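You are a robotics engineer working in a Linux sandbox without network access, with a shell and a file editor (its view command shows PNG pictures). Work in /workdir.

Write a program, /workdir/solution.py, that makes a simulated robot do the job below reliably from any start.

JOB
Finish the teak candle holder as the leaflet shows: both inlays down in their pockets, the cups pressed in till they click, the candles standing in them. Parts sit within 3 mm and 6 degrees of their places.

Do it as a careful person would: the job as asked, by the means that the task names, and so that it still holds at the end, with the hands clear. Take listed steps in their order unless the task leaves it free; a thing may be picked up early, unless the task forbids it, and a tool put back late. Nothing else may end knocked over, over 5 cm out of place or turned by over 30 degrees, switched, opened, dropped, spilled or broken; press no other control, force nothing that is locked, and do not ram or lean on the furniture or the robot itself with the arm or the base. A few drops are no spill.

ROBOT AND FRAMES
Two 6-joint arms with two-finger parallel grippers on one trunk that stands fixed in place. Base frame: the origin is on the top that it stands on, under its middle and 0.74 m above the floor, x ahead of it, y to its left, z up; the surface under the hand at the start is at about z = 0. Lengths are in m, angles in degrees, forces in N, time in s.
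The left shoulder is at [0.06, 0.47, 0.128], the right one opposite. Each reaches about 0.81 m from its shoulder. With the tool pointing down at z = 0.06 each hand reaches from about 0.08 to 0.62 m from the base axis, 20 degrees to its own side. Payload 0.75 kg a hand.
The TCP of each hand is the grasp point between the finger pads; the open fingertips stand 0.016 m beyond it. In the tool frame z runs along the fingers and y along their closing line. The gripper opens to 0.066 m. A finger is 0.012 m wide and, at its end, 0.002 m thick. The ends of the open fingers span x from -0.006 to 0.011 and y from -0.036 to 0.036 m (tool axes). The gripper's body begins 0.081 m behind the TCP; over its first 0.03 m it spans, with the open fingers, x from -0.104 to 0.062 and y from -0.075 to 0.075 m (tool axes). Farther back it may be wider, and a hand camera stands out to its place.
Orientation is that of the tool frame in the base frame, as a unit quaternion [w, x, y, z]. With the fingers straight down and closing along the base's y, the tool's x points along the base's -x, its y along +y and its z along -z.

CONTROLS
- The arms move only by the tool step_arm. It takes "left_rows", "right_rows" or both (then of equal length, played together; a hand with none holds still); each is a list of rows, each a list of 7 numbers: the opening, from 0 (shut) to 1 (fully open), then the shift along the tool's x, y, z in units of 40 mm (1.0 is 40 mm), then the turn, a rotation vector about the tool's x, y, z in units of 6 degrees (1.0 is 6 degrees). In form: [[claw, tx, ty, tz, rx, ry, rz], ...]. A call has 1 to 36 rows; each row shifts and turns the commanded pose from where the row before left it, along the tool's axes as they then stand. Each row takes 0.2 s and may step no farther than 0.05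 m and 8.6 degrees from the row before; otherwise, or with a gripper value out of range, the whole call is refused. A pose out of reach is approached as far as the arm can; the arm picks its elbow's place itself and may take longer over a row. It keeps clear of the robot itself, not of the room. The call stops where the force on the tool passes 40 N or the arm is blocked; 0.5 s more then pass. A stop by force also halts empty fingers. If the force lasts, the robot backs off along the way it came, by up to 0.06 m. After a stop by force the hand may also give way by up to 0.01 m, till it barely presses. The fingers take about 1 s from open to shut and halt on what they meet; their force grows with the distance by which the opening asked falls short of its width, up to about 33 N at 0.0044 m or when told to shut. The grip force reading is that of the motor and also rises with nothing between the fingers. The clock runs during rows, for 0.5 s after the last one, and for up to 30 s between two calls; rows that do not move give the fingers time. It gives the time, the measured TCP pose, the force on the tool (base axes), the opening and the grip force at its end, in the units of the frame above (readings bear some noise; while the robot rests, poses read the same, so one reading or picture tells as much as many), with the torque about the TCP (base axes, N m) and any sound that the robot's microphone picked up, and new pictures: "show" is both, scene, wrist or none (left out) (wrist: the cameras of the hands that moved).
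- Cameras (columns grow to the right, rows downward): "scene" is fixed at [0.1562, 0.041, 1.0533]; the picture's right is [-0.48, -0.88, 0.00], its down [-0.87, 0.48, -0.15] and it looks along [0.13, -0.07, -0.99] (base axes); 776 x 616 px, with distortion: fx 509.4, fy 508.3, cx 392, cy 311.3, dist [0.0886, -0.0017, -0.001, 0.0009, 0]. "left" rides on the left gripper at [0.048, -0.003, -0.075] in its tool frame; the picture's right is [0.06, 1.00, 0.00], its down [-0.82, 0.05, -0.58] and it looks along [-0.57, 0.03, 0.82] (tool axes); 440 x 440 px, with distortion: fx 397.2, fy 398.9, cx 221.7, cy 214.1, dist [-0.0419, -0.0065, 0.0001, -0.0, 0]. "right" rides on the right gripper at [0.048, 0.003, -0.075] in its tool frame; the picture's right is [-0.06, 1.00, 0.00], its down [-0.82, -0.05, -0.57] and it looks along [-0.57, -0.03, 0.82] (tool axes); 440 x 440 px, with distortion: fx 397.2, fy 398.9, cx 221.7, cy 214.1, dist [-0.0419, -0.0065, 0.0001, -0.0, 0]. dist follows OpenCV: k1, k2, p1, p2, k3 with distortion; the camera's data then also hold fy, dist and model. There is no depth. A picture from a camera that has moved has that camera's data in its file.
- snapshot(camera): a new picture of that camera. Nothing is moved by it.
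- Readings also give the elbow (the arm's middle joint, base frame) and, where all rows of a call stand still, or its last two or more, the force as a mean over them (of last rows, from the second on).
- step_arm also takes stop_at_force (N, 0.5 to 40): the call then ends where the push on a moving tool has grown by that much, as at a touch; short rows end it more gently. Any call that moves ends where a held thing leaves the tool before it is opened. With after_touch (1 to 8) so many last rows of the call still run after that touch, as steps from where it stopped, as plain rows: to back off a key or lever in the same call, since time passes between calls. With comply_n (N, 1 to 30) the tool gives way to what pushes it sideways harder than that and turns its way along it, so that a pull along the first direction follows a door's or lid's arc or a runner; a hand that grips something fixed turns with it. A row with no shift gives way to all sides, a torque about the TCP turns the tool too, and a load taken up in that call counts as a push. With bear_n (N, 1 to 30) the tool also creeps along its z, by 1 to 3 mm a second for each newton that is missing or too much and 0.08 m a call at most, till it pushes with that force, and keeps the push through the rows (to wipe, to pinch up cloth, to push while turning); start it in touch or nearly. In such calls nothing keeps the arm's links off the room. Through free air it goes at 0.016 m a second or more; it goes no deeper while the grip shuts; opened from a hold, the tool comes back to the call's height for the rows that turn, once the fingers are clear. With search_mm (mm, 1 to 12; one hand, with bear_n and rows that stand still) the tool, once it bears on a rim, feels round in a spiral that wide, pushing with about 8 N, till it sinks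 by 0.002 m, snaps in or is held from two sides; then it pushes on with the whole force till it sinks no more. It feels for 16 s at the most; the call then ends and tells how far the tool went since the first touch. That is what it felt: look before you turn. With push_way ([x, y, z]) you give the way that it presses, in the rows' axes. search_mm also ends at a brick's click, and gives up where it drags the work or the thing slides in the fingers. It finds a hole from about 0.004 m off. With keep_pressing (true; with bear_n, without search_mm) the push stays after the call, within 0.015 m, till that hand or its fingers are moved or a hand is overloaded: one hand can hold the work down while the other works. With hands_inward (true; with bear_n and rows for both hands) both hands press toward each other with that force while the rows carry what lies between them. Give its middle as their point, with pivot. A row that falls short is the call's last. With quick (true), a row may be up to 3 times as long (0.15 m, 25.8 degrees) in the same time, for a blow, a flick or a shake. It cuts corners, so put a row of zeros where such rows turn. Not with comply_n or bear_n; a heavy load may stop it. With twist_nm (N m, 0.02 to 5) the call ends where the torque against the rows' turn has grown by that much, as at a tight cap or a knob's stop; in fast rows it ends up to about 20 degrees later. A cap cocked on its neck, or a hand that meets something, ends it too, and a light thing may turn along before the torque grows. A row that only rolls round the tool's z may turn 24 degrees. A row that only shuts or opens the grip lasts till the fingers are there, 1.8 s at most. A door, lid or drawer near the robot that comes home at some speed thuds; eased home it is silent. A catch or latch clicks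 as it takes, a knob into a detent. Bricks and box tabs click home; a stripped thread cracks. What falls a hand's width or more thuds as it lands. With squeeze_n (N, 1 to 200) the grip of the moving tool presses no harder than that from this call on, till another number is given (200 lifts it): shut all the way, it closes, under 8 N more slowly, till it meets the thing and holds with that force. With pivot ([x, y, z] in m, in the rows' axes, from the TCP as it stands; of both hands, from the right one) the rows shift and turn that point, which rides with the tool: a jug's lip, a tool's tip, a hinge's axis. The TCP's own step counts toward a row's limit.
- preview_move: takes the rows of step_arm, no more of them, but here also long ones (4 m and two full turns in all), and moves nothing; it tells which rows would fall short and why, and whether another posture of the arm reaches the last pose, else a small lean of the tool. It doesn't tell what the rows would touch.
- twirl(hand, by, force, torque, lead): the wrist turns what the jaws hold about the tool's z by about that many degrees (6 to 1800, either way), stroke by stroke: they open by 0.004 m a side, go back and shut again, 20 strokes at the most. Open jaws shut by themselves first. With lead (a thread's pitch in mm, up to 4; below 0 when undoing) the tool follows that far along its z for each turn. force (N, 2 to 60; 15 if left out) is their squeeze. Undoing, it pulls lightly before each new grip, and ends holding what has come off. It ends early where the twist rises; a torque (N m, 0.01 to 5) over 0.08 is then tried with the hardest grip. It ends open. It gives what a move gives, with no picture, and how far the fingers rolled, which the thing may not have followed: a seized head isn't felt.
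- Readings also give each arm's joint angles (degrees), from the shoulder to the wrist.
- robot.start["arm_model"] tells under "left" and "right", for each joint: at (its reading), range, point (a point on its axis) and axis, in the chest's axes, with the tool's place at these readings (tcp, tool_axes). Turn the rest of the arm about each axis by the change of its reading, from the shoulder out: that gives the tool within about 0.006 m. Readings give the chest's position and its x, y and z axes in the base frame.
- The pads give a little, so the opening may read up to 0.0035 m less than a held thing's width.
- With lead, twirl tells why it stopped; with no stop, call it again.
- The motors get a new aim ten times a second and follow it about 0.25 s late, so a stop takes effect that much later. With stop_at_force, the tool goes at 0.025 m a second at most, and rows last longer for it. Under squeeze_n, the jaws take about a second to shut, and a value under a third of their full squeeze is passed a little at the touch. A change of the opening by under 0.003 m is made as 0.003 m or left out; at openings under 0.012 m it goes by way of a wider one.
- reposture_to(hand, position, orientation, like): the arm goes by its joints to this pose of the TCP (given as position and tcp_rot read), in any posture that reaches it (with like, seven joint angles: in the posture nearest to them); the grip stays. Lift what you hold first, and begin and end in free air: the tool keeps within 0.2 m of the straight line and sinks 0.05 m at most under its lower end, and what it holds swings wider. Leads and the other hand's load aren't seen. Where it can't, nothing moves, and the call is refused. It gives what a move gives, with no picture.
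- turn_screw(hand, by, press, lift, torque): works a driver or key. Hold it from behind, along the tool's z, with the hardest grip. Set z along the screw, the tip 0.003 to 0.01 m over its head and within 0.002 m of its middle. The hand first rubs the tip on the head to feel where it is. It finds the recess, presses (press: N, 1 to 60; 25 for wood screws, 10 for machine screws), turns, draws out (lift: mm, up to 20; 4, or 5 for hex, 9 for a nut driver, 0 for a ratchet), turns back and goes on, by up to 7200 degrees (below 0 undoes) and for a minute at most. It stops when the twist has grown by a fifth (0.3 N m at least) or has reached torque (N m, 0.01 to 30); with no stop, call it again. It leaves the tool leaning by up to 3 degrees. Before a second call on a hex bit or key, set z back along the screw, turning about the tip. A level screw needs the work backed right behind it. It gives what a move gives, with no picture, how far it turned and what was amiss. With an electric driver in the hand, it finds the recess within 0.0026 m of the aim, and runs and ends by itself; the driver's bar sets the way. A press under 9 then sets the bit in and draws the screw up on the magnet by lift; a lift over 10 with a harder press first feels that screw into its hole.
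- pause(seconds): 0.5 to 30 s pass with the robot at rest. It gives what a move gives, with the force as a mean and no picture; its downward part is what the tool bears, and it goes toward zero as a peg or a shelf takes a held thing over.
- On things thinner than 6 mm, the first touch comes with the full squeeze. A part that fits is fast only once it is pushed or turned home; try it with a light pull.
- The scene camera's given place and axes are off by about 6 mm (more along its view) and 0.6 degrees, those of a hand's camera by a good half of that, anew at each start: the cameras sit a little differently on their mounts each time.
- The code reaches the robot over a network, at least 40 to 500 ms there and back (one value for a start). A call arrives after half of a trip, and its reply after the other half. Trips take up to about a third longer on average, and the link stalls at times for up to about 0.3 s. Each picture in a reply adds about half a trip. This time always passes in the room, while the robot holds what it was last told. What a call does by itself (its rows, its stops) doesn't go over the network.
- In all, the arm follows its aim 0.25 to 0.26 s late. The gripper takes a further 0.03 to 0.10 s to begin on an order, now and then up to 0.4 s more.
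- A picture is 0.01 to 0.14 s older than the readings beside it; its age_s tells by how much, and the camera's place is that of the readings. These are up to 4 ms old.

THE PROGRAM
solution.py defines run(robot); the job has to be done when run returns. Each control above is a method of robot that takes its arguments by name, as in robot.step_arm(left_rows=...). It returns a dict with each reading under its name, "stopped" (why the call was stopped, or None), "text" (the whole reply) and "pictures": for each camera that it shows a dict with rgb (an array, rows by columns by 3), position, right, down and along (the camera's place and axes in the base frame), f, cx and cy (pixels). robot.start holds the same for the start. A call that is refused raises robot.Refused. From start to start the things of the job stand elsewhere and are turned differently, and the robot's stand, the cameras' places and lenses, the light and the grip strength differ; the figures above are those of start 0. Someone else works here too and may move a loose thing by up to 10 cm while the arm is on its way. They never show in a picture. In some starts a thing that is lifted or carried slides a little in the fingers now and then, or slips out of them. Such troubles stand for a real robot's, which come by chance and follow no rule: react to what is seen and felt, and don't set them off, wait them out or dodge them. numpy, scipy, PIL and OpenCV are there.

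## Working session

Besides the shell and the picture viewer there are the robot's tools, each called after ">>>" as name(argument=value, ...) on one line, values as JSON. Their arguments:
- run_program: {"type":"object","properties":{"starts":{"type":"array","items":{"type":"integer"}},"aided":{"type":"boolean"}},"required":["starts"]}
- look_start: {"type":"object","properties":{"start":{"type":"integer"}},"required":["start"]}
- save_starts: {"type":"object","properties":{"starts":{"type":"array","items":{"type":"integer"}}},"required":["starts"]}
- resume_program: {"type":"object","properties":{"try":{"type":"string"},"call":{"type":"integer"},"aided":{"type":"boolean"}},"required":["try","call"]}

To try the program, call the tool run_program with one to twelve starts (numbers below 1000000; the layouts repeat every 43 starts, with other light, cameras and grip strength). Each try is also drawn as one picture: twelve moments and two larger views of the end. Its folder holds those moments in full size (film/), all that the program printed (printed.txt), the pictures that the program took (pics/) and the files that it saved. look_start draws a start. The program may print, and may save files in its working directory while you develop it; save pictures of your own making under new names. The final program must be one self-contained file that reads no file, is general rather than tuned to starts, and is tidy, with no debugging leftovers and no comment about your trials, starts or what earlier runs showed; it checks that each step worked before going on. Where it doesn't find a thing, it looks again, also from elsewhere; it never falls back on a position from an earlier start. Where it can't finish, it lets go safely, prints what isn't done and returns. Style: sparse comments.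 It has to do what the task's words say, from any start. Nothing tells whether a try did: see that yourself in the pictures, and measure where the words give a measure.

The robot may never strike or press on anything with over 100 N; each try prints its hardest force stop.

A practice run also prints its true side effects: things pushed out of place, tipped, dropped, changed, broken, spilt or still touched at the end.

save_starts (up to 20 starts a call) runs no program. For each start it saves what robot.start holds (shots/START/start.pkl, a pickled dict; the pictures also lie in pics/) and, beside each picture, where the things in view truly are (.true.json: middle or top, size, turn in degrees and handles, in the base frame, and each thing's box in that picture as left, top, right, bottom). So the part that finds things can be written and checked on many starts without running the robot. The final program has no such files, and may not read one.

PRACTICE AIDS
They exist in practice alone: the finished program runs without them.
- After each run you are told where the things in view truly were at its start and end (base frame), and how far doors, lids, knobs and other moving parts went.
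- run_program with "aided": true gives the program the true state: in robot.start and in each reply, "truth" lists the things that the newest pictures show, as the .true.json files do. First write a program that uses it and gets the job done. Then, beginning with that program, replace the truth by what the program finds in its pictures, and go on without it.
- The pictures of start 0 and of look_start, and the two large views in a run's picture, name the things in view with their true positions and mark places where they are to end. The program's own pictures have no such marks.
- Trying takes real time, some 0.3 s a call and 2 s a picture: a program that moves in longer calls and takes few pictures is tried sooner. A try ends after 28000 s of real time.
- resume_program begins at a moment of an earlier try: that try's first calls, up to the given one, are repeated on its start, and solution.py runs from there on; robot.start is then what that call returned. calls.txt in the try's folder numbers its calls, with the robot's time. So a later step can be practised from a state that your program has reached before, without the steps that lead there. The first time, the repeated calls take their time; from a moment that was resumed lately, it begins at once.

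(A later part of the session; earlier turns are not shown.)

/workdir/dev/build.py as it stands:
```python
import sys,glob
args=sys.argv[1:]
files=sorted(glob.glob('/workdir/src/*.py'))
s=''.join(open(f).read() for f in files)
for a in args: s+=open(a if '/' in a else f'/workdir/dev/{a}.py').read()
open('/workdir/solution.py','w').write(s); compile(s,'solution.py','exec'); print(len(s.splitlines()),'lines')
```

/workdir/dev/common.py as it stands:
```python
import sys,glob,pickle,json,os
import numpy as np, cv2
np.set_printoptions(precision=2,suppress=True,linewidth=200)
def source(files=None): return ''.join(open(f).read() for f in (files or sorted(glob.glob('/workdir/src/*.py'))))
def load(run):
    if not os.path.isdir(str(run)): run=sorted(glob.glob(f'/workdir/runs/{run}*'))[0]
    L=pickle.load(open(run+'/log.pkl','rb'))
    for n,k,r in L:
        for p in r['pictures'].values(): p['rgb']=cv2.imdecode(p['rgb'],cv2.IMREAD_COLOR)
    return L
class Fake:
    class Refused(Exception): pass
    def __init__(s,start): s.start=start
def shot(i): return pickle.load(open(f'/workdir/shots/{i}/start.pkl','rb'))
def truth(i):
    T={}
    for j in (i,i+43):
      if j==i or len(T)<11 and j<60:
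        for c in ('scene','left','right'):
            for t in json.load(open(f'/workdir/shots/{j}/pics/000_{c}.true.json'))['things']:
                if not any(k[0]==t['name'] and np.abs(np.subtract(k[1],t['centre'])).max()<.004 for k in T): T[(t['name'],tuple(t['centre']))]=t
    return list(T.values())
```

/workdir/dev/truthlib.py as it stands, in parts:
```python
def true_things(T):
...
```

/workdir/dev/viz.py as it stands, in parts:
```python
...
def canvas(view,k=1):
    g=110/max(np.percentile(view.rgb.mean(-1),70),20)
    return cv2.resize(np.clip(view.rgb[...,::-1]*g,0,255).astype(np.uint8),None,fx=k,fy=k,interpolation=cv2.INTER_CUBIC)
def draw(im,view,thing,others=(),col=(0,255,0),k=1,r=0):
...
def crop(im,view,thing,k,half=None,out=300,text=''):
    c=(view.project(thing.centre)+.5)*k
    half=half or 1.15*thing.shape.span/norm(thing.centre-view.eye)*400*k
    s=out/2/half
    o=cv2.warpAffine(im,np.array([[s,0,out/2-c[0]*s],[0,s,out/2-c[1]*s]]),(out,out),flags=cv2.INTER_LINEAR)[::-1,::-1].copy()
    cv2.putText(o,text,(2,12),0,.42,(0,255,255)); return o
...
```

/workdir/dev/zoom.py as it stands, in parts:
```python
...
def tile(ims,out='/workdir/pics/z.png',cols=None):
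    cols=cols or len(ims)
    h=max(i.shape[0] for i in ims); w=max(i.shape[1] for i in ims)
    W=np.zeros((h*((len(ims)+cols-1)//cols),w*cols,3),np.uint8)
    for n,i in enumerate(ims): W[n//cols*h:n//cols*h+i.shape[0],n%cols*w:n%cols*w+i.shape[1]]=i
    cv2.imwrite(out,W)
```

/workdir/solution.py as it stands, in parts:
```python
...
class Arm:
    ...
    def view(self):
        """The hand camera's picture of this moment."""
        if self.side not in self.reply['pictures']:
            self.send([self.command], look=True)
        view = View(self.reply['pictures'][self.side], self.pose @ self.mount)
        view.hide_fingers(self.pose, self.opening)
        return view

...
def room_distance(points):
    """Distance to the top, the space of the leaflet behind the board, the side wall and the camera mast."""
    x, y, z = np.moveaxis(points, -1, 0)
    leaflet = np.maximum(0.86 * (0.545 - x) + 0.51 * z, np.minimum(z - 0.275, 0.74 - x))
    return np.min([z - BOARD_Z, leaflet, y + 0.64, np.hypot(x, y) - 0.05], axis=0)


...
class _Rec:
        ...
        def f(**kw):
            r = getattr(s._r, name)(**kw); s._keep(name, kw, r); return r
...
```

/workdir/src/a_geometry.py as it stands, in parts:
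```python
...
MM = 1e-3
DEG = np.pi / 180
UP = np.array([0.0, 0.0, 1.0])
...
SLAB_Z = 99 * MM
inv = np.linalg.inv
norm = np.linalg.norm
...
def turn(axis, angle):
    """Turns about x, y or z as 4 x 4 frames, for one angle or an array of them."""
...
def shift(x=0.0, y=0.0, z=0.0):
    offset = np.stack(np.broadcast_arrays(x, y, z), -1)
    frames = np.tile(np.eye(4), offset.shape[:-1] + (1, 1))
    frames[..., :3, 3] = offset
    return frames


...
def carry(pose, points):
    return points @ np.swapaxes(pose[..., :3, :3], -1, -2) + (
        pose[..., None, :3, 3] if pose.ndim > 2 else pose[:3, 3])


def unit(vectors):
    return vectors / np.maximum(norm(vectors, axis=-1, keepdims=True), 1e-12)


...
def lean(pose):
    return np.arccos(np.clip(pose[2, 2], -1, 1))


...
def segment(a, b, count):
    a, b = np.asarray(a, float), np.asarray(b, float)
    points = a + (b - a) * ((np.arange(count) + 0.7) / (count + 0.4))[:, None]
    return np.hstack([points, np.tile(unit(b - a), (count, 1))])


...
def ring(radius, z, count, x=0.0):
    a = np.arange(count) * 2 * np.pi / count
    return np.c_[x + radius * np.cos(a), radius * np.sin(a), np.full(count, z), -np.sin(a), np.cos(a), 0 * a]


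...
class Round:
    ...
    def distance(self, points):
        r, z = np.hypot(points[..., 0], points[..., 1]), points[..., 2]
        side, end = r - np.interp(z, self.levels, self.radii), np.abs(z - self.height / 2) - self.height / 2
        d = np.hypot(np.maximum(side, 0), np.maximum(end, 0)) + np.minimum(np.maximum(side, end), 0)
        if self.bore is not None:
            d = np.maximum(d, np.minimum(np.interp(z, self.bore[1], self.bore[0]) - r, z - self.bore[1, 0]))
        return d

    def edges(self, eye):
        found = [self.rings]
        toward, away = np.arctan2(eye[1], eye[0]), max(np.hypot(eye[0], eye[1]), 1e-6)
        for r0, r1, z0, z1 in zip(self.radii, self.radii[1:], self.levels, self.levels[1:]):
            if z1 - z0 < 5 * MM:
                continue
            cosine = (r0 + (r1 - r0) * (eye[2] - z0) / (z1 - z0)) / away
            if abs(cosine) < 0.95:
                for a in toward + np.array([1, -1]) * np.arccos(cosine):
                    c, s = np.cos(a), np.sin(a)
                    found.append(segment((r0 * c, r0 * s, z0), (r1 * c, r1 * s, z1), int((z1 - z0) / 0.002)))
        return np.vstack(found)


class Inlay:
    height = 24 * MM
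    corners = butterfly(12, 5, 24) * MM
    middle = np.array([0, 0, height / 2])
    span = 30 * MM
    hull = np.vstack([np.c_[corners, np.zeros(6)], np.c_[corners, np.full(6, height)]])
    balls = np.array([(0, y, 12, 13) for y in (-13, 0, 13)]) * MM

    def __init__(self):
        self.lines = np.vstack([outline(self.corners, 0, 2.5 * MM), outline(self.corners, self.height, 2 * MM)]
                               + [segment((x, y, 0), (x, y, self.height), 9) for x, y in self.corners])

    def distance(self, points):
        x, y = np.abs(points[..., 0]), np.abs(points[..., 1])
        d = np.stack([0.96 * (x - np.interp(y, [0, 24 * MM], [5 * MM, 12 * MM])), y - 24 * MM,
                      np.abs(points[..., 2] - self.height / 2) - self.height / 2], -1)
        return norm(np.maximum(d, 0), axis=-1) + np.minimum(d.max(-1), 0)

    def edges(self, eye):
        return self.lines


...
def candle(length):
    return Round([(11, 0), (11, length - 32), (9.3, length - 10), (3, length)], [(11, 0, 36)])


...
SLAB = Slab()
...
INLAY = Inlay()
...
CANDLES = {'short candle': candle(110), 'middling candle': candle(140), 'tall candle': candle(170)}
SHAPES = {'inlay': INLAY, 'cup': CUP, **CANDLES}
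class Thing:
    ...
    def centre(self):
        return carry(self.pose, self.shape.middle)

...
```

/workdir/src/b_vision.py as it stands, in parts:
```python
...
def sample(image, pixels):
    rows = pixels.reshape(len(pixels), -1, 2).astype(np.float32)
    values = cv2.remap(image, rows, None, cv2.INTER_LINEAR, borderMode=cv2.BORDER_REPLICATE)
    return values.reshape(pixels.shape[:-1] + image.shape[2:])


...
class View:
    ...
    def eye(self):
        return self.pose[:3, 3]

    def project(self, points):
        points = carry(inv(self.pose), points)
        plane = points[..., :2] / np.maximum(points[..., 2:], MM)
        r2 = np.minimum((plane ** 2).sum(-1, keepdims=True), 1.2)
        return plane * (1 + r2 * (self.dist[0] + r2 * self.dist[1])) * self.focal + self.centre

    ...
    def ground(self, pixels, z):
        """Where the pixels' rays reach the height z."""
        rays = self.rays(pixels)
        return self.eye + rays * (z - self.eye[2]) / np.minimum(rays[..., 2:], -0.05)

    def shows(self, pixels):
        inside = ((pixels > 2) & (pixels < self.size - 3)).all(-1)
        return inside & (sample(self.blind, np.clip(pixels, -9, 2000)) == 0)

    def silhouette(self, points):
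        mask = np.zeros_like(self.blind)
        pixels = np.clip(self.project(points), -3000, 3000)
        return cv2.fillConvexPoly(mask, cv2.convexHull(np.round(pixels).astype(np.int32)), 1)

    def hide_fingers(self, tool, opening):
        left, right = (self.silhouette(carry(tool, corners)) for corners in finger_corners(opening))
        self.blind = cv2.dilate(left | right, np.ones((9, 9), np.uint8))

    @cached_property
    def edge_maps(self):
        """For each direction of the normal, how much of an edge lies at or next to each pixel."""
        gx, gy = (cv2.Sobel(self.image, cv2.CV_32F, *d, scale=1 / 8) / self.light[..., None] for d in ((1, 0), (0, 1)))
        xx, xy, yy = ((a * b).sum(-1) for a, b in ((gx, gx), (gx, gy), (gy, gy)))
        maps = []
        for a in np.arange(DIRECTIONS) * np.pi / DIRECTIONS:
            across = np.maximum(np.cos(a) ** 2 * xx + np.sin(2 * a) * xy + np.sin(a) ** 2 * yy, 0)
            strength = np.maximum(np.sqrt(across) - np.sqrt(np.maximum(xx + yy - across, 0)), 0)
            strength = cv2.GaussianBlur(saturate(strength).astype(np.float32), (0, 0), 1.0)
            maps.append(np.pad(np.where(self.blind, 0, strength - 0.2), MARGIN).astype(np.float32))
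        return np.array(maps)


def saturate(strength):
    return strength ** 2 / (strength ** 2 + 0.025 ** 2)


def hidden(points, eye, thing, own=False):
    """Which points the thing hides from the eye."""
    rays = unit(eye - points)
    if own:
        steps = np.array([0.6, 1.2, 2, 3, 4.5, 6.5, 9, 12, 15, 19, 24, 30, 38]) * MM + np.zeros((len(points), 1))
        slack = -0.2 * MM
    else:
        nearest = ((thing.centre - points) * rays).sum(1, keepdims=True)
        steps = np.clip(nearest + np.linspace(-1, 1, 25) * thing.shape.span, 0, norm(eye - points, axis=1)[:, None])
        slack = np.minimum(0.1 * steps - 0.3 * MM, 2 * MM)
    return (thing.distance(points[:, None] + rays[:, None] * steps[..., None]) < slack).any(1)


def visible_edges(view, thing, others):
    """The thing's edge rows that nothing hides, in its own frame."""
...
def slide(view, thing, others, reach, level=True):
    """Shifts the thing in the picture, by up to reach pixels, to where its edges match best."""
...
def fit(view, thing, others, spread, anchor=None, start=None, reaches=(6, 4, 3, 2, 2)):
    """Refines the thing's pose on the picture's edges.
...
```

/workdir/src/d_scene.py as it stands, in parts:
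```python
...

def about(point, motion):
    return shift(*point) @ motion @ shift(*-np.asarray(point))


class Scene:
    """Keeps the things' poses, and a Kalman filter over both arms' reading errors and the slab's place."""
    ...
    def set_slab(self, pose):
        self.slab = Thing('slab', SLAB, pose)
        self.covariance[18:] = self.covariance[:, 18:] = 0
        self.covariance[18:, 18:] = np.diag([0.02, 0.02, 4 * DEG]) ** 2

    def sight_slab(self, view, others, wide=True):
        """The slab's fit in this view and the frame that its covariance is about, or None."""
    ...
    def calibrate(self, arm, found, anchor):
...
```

View /workdir/pics/z.png

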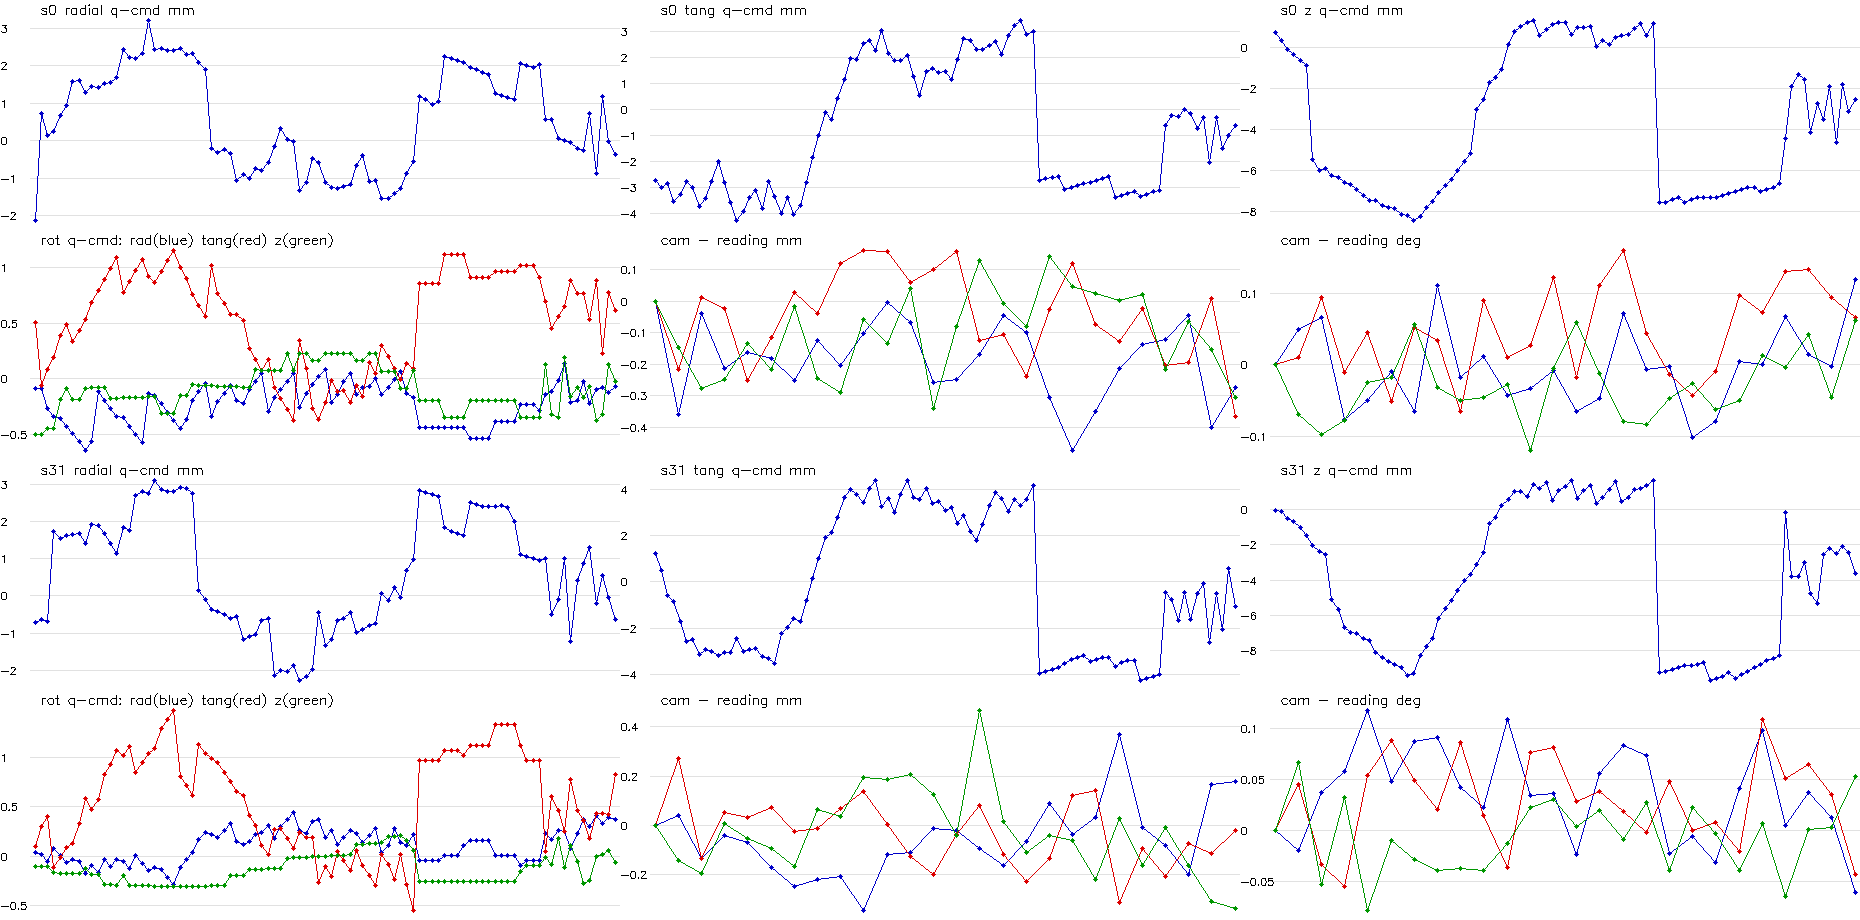

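```bash
cd /workdir
python3 - <<'E'
p='/workdir/src/b_vision.py'; s=open(p).read()
s=s.replace('''    @cached_property
    def edge_maps''','''    @cached_property
    def room(self):
        """Each pixel's distance from the picture's border and the fingers."""
        return cv2.distanceTransform(np.pad(1 - self.blind, 1), cv2.DIST_L2, 3)[1:-1, 1:-1]

    @cached_property
    def evidence(self):
        """How much each pixel looks like each material. The tint does not change with the light's warmth."""
        red, green, blue = np.moveaxis(np.log(cv2.GaussianBlur(self.rgb, (0, 0), 1.8) + 4), -1, 0)
        tint = red - 1.68 * green + 0.68 * blue
        bare = (self.blind == 0) & (tint > -0.14) & (tint < 0.06)
        if bare.sum() > 5000:
            tint = tint - np.clip(np.percentile(tint[bare], 65), -0.05, 0.04)
        width = int(np.clip(0.012 * self.focal[0] / norm(self.ground(self.centre, 0.02) - self.eye), 8, 35)) * 2 + 1

        def contrast(values, scale):
            usual = np.median(values[bare]) if bare.any() else 0
            small = np.clip(128 + 40 * np.where(bare, values - usual, 0)[::4, ::4] / scale, 0, 255).astype(np.uint8)
            around = cv2.resize(cv2.medianBlur(small, width).astype(np.float32), tuple(map(int, self.size)))
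            return (values - usual) / scale - (around - 128) / 40

        bright, paler, bluer = contrast(green, 0.35), contrast(-tint, 0.05), contrast(blue - green, 0.1)
        yellow = np.clip((-tint - 0.11) / 0.06, 0, 1)
        plain = (cv2.dilate(yellow, np.ones((7, 7))) < 0.9) & (tint < 0.05)
        maps = {'slab': (tint - 0.03) / 0.05, 'cup': yellow * (red > green - 0.01),
                'short candle': yellow * (red < green - 0.01),
                'inlay': plain * (0.7 * np.minimum(paler, 1.1) + 0.4 * np.clip(bright, -0.2, 1) * (bluer < 0.3)),
                'middling candle': plain * (bluer - 0.3), 'tall candle': plain * np.minimum(bright, 1.8 + bluer)}
        return {name: np.clip(values, 0, 1).astype(np.float32) for name, values in maps.items()}

    @cached_property
    def edge_maps''')
s+='''

# ---------------------------------------------------------------- finding things

CELL = 3 * MM
TOP = np.stack(np.meshgrid(np.arange(0.03, 0.58, CELL), np.arange(-0.6, 0.58, CELL), 0, indexing='ij'), -1)[:, :, 0]


def from_above(view, image, levels):
    """The image laid on the top at each height; NaN where it is out of sight."""
    pixels = [np.clip(view.project(TOP + z * UP), -9, 2000) for z in levels]
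    return np.array([np.where(view.shows(p), sample(image, p), np.nan) for p in pixels])


def peak(scores):
    index = np.unravel_index(scores.argmax(), scores.shape)
    return scores[index], TOP[index]


def spot_slab(view):
    """The likeliest pose of the slab by its teak footprint, and the share of the footprint that shows."""
    layers = from_above(view, view.evidence['slab'], [0.025, 0.06, SLAB_Z - 4 * MM])
    footprint = np.where(np.isnan(layers[-1]), 0, 2 * np.nan_to_num(layers, nan=1).min(0) - 1).astype(np.float32)
    offsets = np.stack(np.meshgrid(*[np.arange(-48, 49) * CELL] * 2, 0, indexing='ij'), -1)[:, :, 0]
    found = []
    for yaw in np.arange(0, 180, 3) * DEG:
        inside = (SLAB.distance(carry(turn('z', -yaw), offsets - 0.01 * UP)) < 0).astype(np.float32)
        share, place = peak(cv2.filter2D(footprint, -1, inside / inside.sum(), borderType=cv2.BORDER_CONSTANT))
        found.append((shift(*place + SLAB_Z * UP) @ turn('z', yaw), share))
    return max(found, key=lambda f: f[1])


def stances(name, lying):
    """Ways in which a part can rest, as poses with its middle over the origin."""
    shape = SHAPES[name]
    halves, circle = np.arange(0, 180, 12) * DEG, np.arange(0, 360, 15) * DEG
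    if name == 'inlay':
        ways = [(turn('y', 0), halves, 12), (turn('y', np.pi / 2), halves, 12), (turn('x', np.pi / 2), halves, 24)]
    elif name == 'cup':
        ways = [(turn('y', 0), [0], 18.5), (turn('y', 77 * DEG), circle, 17), (turn('y', 102 * DEG), circle, 17),
                (turn('y', np.pi), [0], 18.5)]
    elif lying:
        ways = [(turn('y', np.pi / 2), np.arange(0, 360, 6) * DEG, 11)]
    else:
        ways = [(turn('y', 0), [0], shape.height / 2 / MM)]
    return [[shift(z=(6 + z) * MM) @ turn('z', a) @ tip @ shift(*-shape.middle) for a in yaws] for tip, yaws, z in ways]


def agreement(view, thing, usable):
    """How much more the thing's outline holds of its material than a band round it does."""
    inside = view.silhouette(carry(thing.pose, thing.shape.hull))
    band = (cv2.dilate(inside, np.ones((15, 15))) > cv2.dilate(inside, np.ones((5, 5)))) & usable
    inside = (inside > 0) & usable
    if inside.sum() < 150 or band.sum() < 50:
        return 0.0
    return view.evidence[thing.name][inside].mean() - view.evidence[thing.name][band].mean()


def identify(view, name, place, others, usable, lying=False):
    """The part's best stance near the place, with its merit."""
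    reach = (0.07 if lying else 0.016) * view.focal[0] / norm(place - view.eye)
    best, merit = None, 0
    for k, poses in enumerate(stances(name, lying)):
        guesses = [shift(*place) @ pose for pose in poses]
        if name == 'inlay' and k == 0 and reach > 30:
            guesses += [pose @ about(INLAY.middle, turn(axis, a * DEG)) for pose in guesses
                        for axis in 'xy' for a in (-17, 17)]
        slid = sorted((slide(view, Thing(name, SHAPES[name], g), others, reach) for g in guesses), key=lambda s: -s[0])
        tilt = {'inlay': 12, 'cup': 4}.get(name, 1.5) * DEG
        for _, pose in slid[:3]:
            found = fit(view, Thing(name, SHAPES[name], pose), others, [0.01, 0.01, 4 * MM, tilt, tilt, 0.2])
            thing = Thing(name, SHAPES[name], found.pose)
            match = agreement(view, thing, usable)
            value = found.score * found.count / (found.count + 15) + 0.4 * match - 0.02 * k
            if found.score > 0.45 and match > 0.25 and value > merit:
                best, merit = thing, value
    return best, merit


def discover(view, name, others, lying=False):
    """All parts of this name that the view shows, besides the others."""
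    shape, found = SHAPES[name], []
    usable = view.blind == 0
    for other in others:
        if other.name != 'rack':
            usable &= view.silhouette(carry(other.pose, other.shape.hull)) == 0
    standing = name in CANDLES and not lying
    levels = np.linspace(0.045, shape.height - 0.01, 6) if standing else [0.024]
    layers = from_above(view, view.evidence[name] * usable, levels)
    scores = np.nan_to_num(layers, nan=0.2).mean(0).astype(np.float32)
    scores = cv2.GaussianBlur(scores, (0, 0), 1.0 if standing else 2.4)
    scores[(norm(TOP - view.eye, axis=-1) > 0.56) | (room_distance(TOP + 0.04 * UP) < 0.005)] = 0
    for _ in range(5):
        score, place = peak(scores)
        if score < 0.42:
            break
        thing, merit = identify(view, name, place, others + [t for t, _ in found], usable, lying)
        scores[norm(TOP - place, axis=-1) < 0.022] = 0
        if merit > 0.62:
            found.append((thing, merit))
            covered = cv2.dilate(view.silhouette(carry(thing.pose, shape.hull)), np.ones((9, 9)))
            usable &= covered == 0
            scores[np.nan_to_num(from_above(view, covered, levels)).max(0) > 0] = 0
    return sorted(found, key=lambda f: -f[1])[:1 if name in CANDLES else 3]
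'''
open(p,'w').write(s)
p='/workdir/src/d_scene.py'; s=open(p).read()
a='''def about(point, motion):
    return shift(*point) @ motion @ shift(*-np.asarray(point))


'''
s=s.replace(a,''); open(p,'w').write(s)
p='/workdir/src/a_geometry.py'; s=open(p).read()
s=s.replace("def unit(vectors)",a+"def unit(vectors)"); open(p,'w').write(s)
E
cat > dev/t_det.py <<'E'
import sys; sys.path.insert(0,'dev')
from common import *
exec(source()); exec(open('dev/viz.py').read()); exec(open('dev/truthlib.py').read())
import time
from multiprocessing import Pool
cv2.setNumThreads(1)
E=pickle.load(open('dev/err007.pkl','rb'))
def check(tag,v,T,tol):
    out=[]; known=[t for t in T if t.name in('slab','rack')]; found=[]
    for name in ('short candle','cup','tall candle','middling candle','inlay'):
        for t,m in discover(v,name,known+found):
            found.append(t); c=[u for u in T if u.name==name]; u=min(c,key=lambda u:norm(u.centre-t.centre)) if c else None
            d=norm(u.centre-t.centre) if u else 1; kind='ok' if d<tol else 'FALSE'
            if kind=='ok' and abs(min(lean(t.pose),np.pi-lean(t.pose) if name=='inlay' else 9)/DEG-u.tilt)>15: kind='STANCE'
            out.append((kind,tag,name,m,crop(draw(canvas(v,2),v,t,known,k=2,r=1),v,t,2,out=180,text=f'{kind} {tag} {m:.2f} {name[:3]} {lean(t.pose)/DEG:.0f}') if kind!='ok' else None))
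    for u in T:
        if u.name in SHAPES and not any(t.name==u.name and norm(u.centre-t.centre)<tol for t in found):
            p=v.project(u.centre[None]); d=norm(u.centre-v.eye)
            if carry(inv(v.pose),u.centre)[2]>.05 and v.shows(p)[0] and sample(v.room,p)[0]>.03*400/d and d<.47 and not any(hidden(u.centre[None],v.eye,o)[0] for o in T if o is not u):
                out.append(('MISS',tag,u.name,0,crop(canvas(v,2),v,u,2,out=180,half=2*u.shape.span/d*800,text=f'MISS {tag} {u.name[:3]}')))
    return out
def job(s):
    out=[]
    if s>=100:
        s-=100; st=shot(s); sc=Scene(Fake(st)); T=true_things(truth(s))
        for arm in sc.arms:
            v=arm.view(); TT=list(T); sl=[t for t in T if t.name=='slab']
            if sl:
                sc.set_slab(sl[0].pose.copy()); sc.covariance[18:,18:]*=1e-4; g=sc.sight_slab(v,[])
                if g: sc.calibrate(arm,*g); v=arm.view()
            out+=check(f'S{s}{arm.side[0]}',v,TT,.04)
        return out
    L=load(f'runs/007_start{s}'); sc=Scene(Fake(L[0][2])); T=true_things(L[0][2]['truth'])
    for a,e in zip(sc.arms,E[s]): a.error=e
    for i,(n,k,r) in enumerate(L):
        for arm in sc.arms:
            if arm.side in r['pictures']:
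                arm.reply=r; out+=check(f'{s}/{i}',arm.view(),T,.018)
    return out
if __name__=='__main__':
    t0=time.time(); J=[3,12,20,28,31,42] if len(sys.argv)<2 else list(range(100,160))
    with Pool(2) as p: R=sum(p.map(job,J,1),[])
    for n in SHAPES: print(n,{k:sum(r[0]==k and r[2]==n for r in R) for k in('ok','FALSE','STANCE','MISS')},np.percentile([r[3] for r in R if r[0]=='ok' and r[2]==n]or[0],[0,10,50]))
    print(time.time()-t0); tile([r[4] for r in sorted(R,key=lambda r:(r[0],r[2])) if r[4] is not None][:80],cols=10)
E
OMP_NUM_THREADS=1 python3 dev/t_det.py
```

```text
inlay {'ok': 53, 'FALSE': 12, 'STANCE': 2, 'MISS': 4} [0.64 0.76 0.99]
cup {'ok': 123, 'FALSE': 6, 'STANCE': 10, 'MISS': 4} [0.67 0.87 1.01]
short candle {'ok': 25, 'FALSE': 3, 'STANCE': 0, 'MISS': 1} [0.67 0.9  1.05]
middling candle {'ok': 14, 'FALSE': 3, 'STANCE': 0, 'MISS': 2} [0.84 0.99 1.04]
tall candle {'ok': 15, 'FALSE': 12, 'STANCE': 0, 'MISS': 17} [0.81 0.85 1.  ]
82.98334264755249
```

View /workdir/pics/z.png

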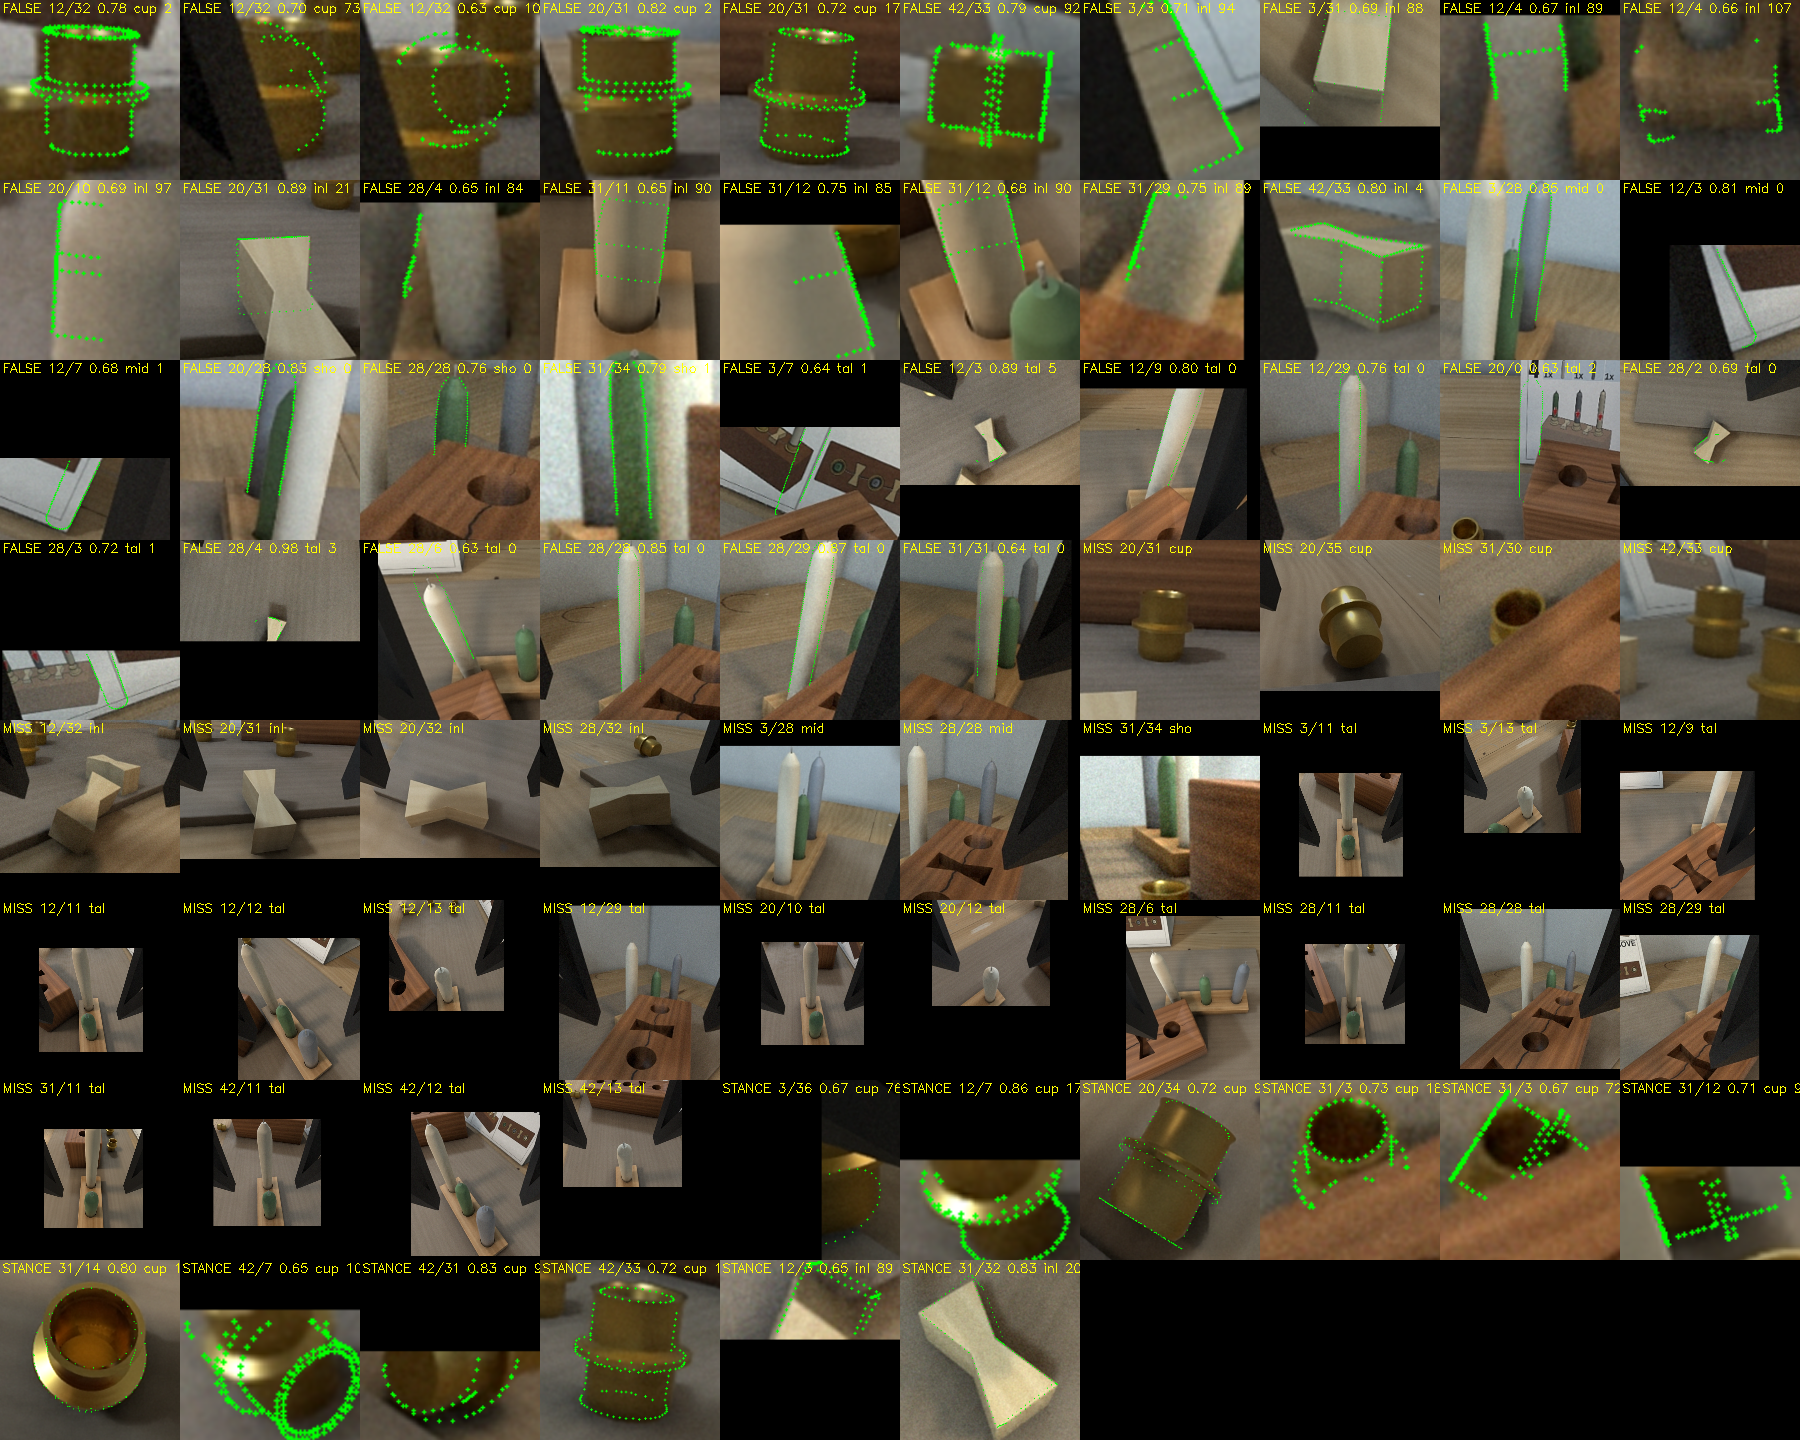

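```bash
cd /workdir && python3 - <<'E'
p='/workdir/src/a_geometry.py'; s=open(p).read()
a=s.index("    def edges(self, eye):\n        found = [self.rings]"); b=s.index("class Inlay")
s=s[:a]+'''    def edges(self, eye):
        """The sharp rings, and the outline as seen from the eye."""
        found = [self.rings]
        toward, away = np.arctan2(eye[1], eye[0]), max(np.hypot(eye[0], eye[1]), 1e-6)
        before = None
        for r0, r1, z0, z1 in zip(self.radii, self.radii[1:], self.levels, self.levels[1:]):
            cosine = (r0 + (r1 - r0) * (eye[2] - z0) / (z1 - z0)) / away
            if abs(cosine) < 0.95 and z1 - z0 > MM:
                for a in toward + np.array([1, -1]) * np.arccos(cosine):
                    c, s = np.cos(a), np.sin(a)
                    count = max(3, int((z1 - z0) / 0.002))
                    found.append(segment((r0 * c, r0 * s, z0), (r1 * c, r1 * s, z1), count))
            if before is not None and cosine < before and np.abs(self.rings[:, 2] - z0).min() > MM:
                arc = ring(r0, z0, 40)
                side = np.cos(np.arctan2(arc[:, 1], arc[:, 0]) - toward)
                found.append(arc[(side > cosine) & (side < before)])
            before = cosine
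        return np.vstack(found)


'''+s[b:]
s=s.replace("[(11, 0, 36)])","[(11, 0, 36), (3, length, 10)])")
open(p,'w').write(s)
p='/workdir/src/b_vision.py'; s=open(p).read()
a=s.index("def stances("); b=s.index("def agreement")
s=s[:a]+'''def stances(name, lying):
    """Ways in which a part can rest: how odd each is, and its poses with the middle over the origin."""
    shape = SHAPES[name]
    halves, circle = np.arange(0, 180, 12) * DEG, np.arange(0, 360, 15) * DEG
    if name == 'inlay':
        leaning = [turn(axis, a * DEG) for axis in 'xy' for a in (-18, 18)]
        ways = [(0, [np.eye(4)], halves, 12), (0.04, leaning, halves, 13), (0.04, [turn('y', np.pi / 2)], halves, 10),
                (0.12, [turn('x', np.pi / 2)], halves, 24)]
    elif name == 'cup':
        ways = [(0, [np.eye(4)], [0], 18.5), (0.04, [turn('y', 77 * DEG)], circle, 15),
                (0.08, [turn('y', 102 * DEG)], circle, 15), (0.1, [turn('y', np.pi)], [0], 18.5)]
    elif lying:
        ways = [(0, [turn('y', np.pi / 2)], np.arange(0, 360, 6) * DEG, 11)]
    else:
        ways = [(0, [np.eye(4)], [0], shape.height / 2 / MM)]
    return [(odd, [shift(z=(6 + z) * MM) @ turn('z', a) @ tip @ shift(*-shape.middle) for a in yaws for tip in tips])
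            for odd, tips, yaws, z in ways]


'''+s[b:]
a=s.index("def identify("); b=s.index("def discover")
s=s[:a]+'''def identify(view, name, place, others, usable, lying=False):
    """The part's best stance near the place, with its merit."""
    shape = SHAPES[name]
    reach = (0.07 if lying else 0.016) * view.focal[0] / norm(place - view.eye)
    outward = unit((place - view.eye) * [1, 1, 0])
    tilt = {'inlay': 5, 'cup': 4}.get(name, 1.5) * DEG
    best, merit = None, 0
    for odd, poses in stances(name, lying):
        offsets = np.arange(-4, 5) * 0.012 if len(poses) == 1 and name in CANDLES else [-0.008, 0, 0.008]
        offsets = offsets if len(poses) == 1 else [0]
        slid = [slide(view, Thing(name, shape, shift(*place + outward * d) @ pose), others, reach)
                for pose in poses for d in offsets]
        for _, pose in sorted(slid, key=lambda s: -s[0])[:4]:
            spread = [0.01, 0.01, 4 * MM, tilt, tilt, 0.2]
            found = fit(view, Thing(name, shape, pose), others, spread, reaches=(9, 6, 4, 3, 2, 2))
            thing = Thing(name, shape, found.pose)
            whole = found.count / max(len(visible_edges(view, thing, [])), 1)
            match = agreement(view, thing, usable)
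            value = (found.score - 0.3) * found.count / (found.count + 80) + 0.3 * match - odd
            if found.score > 0.45 and match > 0.2 and value > merit:
                best, merit = thing if whole > 0.6 else None, value
    return best, merit


'''+s[b:]
s=s.replace("scores[(norm(TOP - view.eye, axis=-1) > 0.56) | (room_distance(TOP + 0.04 * UP) < 0.005)] = 0",
"distance = norm(TOP - view.eye, axis=-1)\n    scores[(distance > min(0.56, 1.9 * view.eye[2])) | (room_distance(TOP + 0.04 * UP) < 0.005)] = 0")
s=s.replace("if merit > 0.62:","if thing and merit > 0.3:").replace("if score < 0.42:","if score < 0.36:")
open(p,'w').write(s)
E
sed -i 's/and d<.47 and/and d<min(.47,1.7*v.eye[2]) and (u.name not in CANDLES or v.shows(v.project(u.centre[None]+[0,0,u.shape.height\/2]))[0]) and/' dev/t_det.py; OMP_NUM_THREADS=1 python3 dev/t_det.py; cp pics/z.png pics/y.png;  OMP_NUM_THREADS=1 python3 dev/t_det.py shots; python3 -c "
import cv2,numpy as np
cv2.imwrite('/workdir/pics/z.png',np.vstack([cv2.imread('/workdir/pics/y.png'),cv2.imread('/workdir/pics/z.png')]))"
```

```text
inlay {'ok': 43, 'FALSE': 0, 'STANCE': 1, 'MISS': 3} [0.33 0.41 0.52]
cup {'ok': 97, 'FALSE': 0, 'STANCE': 1, 'MISS': 0} [0.33 0.48 0.58]
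short candle {'ok': 18, 'FALSE': 2, 'STANCE': 0, 'MISS': 1} [0.53 0.54 0.55]
middling candle {'ok': 14, 'FALSE': 0, 'STANCE': 0, 'MISS': 0} [0.39 0.43 0.55]
tall candle {'ok': 19, 'FALSE': 5, 'STANCE': 0, 'MISS': 7} [0.37 0.4  0.51]
187.78271174430847
inlay {'ok': 28, 'FALSE': 3, 'STANCE': 0, 'MISS': 0} [0.46 0.49 0.56]
cup {'ok': 92, 'FALSE': 2, 'STANCE': 0, 'MISS': 0} [0.46 0.53 0.59]
short candle {'ok': 4, 'FALSE': 0, 'STANCE': 0, 'MISS': 1} [0.52 0.53 0.55]
middling candle {'ok': 1, 'FALSE': 3, 'STANCE': 0, 'MISS': 1} [0.6 0.6 0.6]
tall candle {'ok': 10, 'FALSE': 1, 'STANCE': 0, 'MISS': 0} [0.49 0.6  0.64]
192.94258046150208
```

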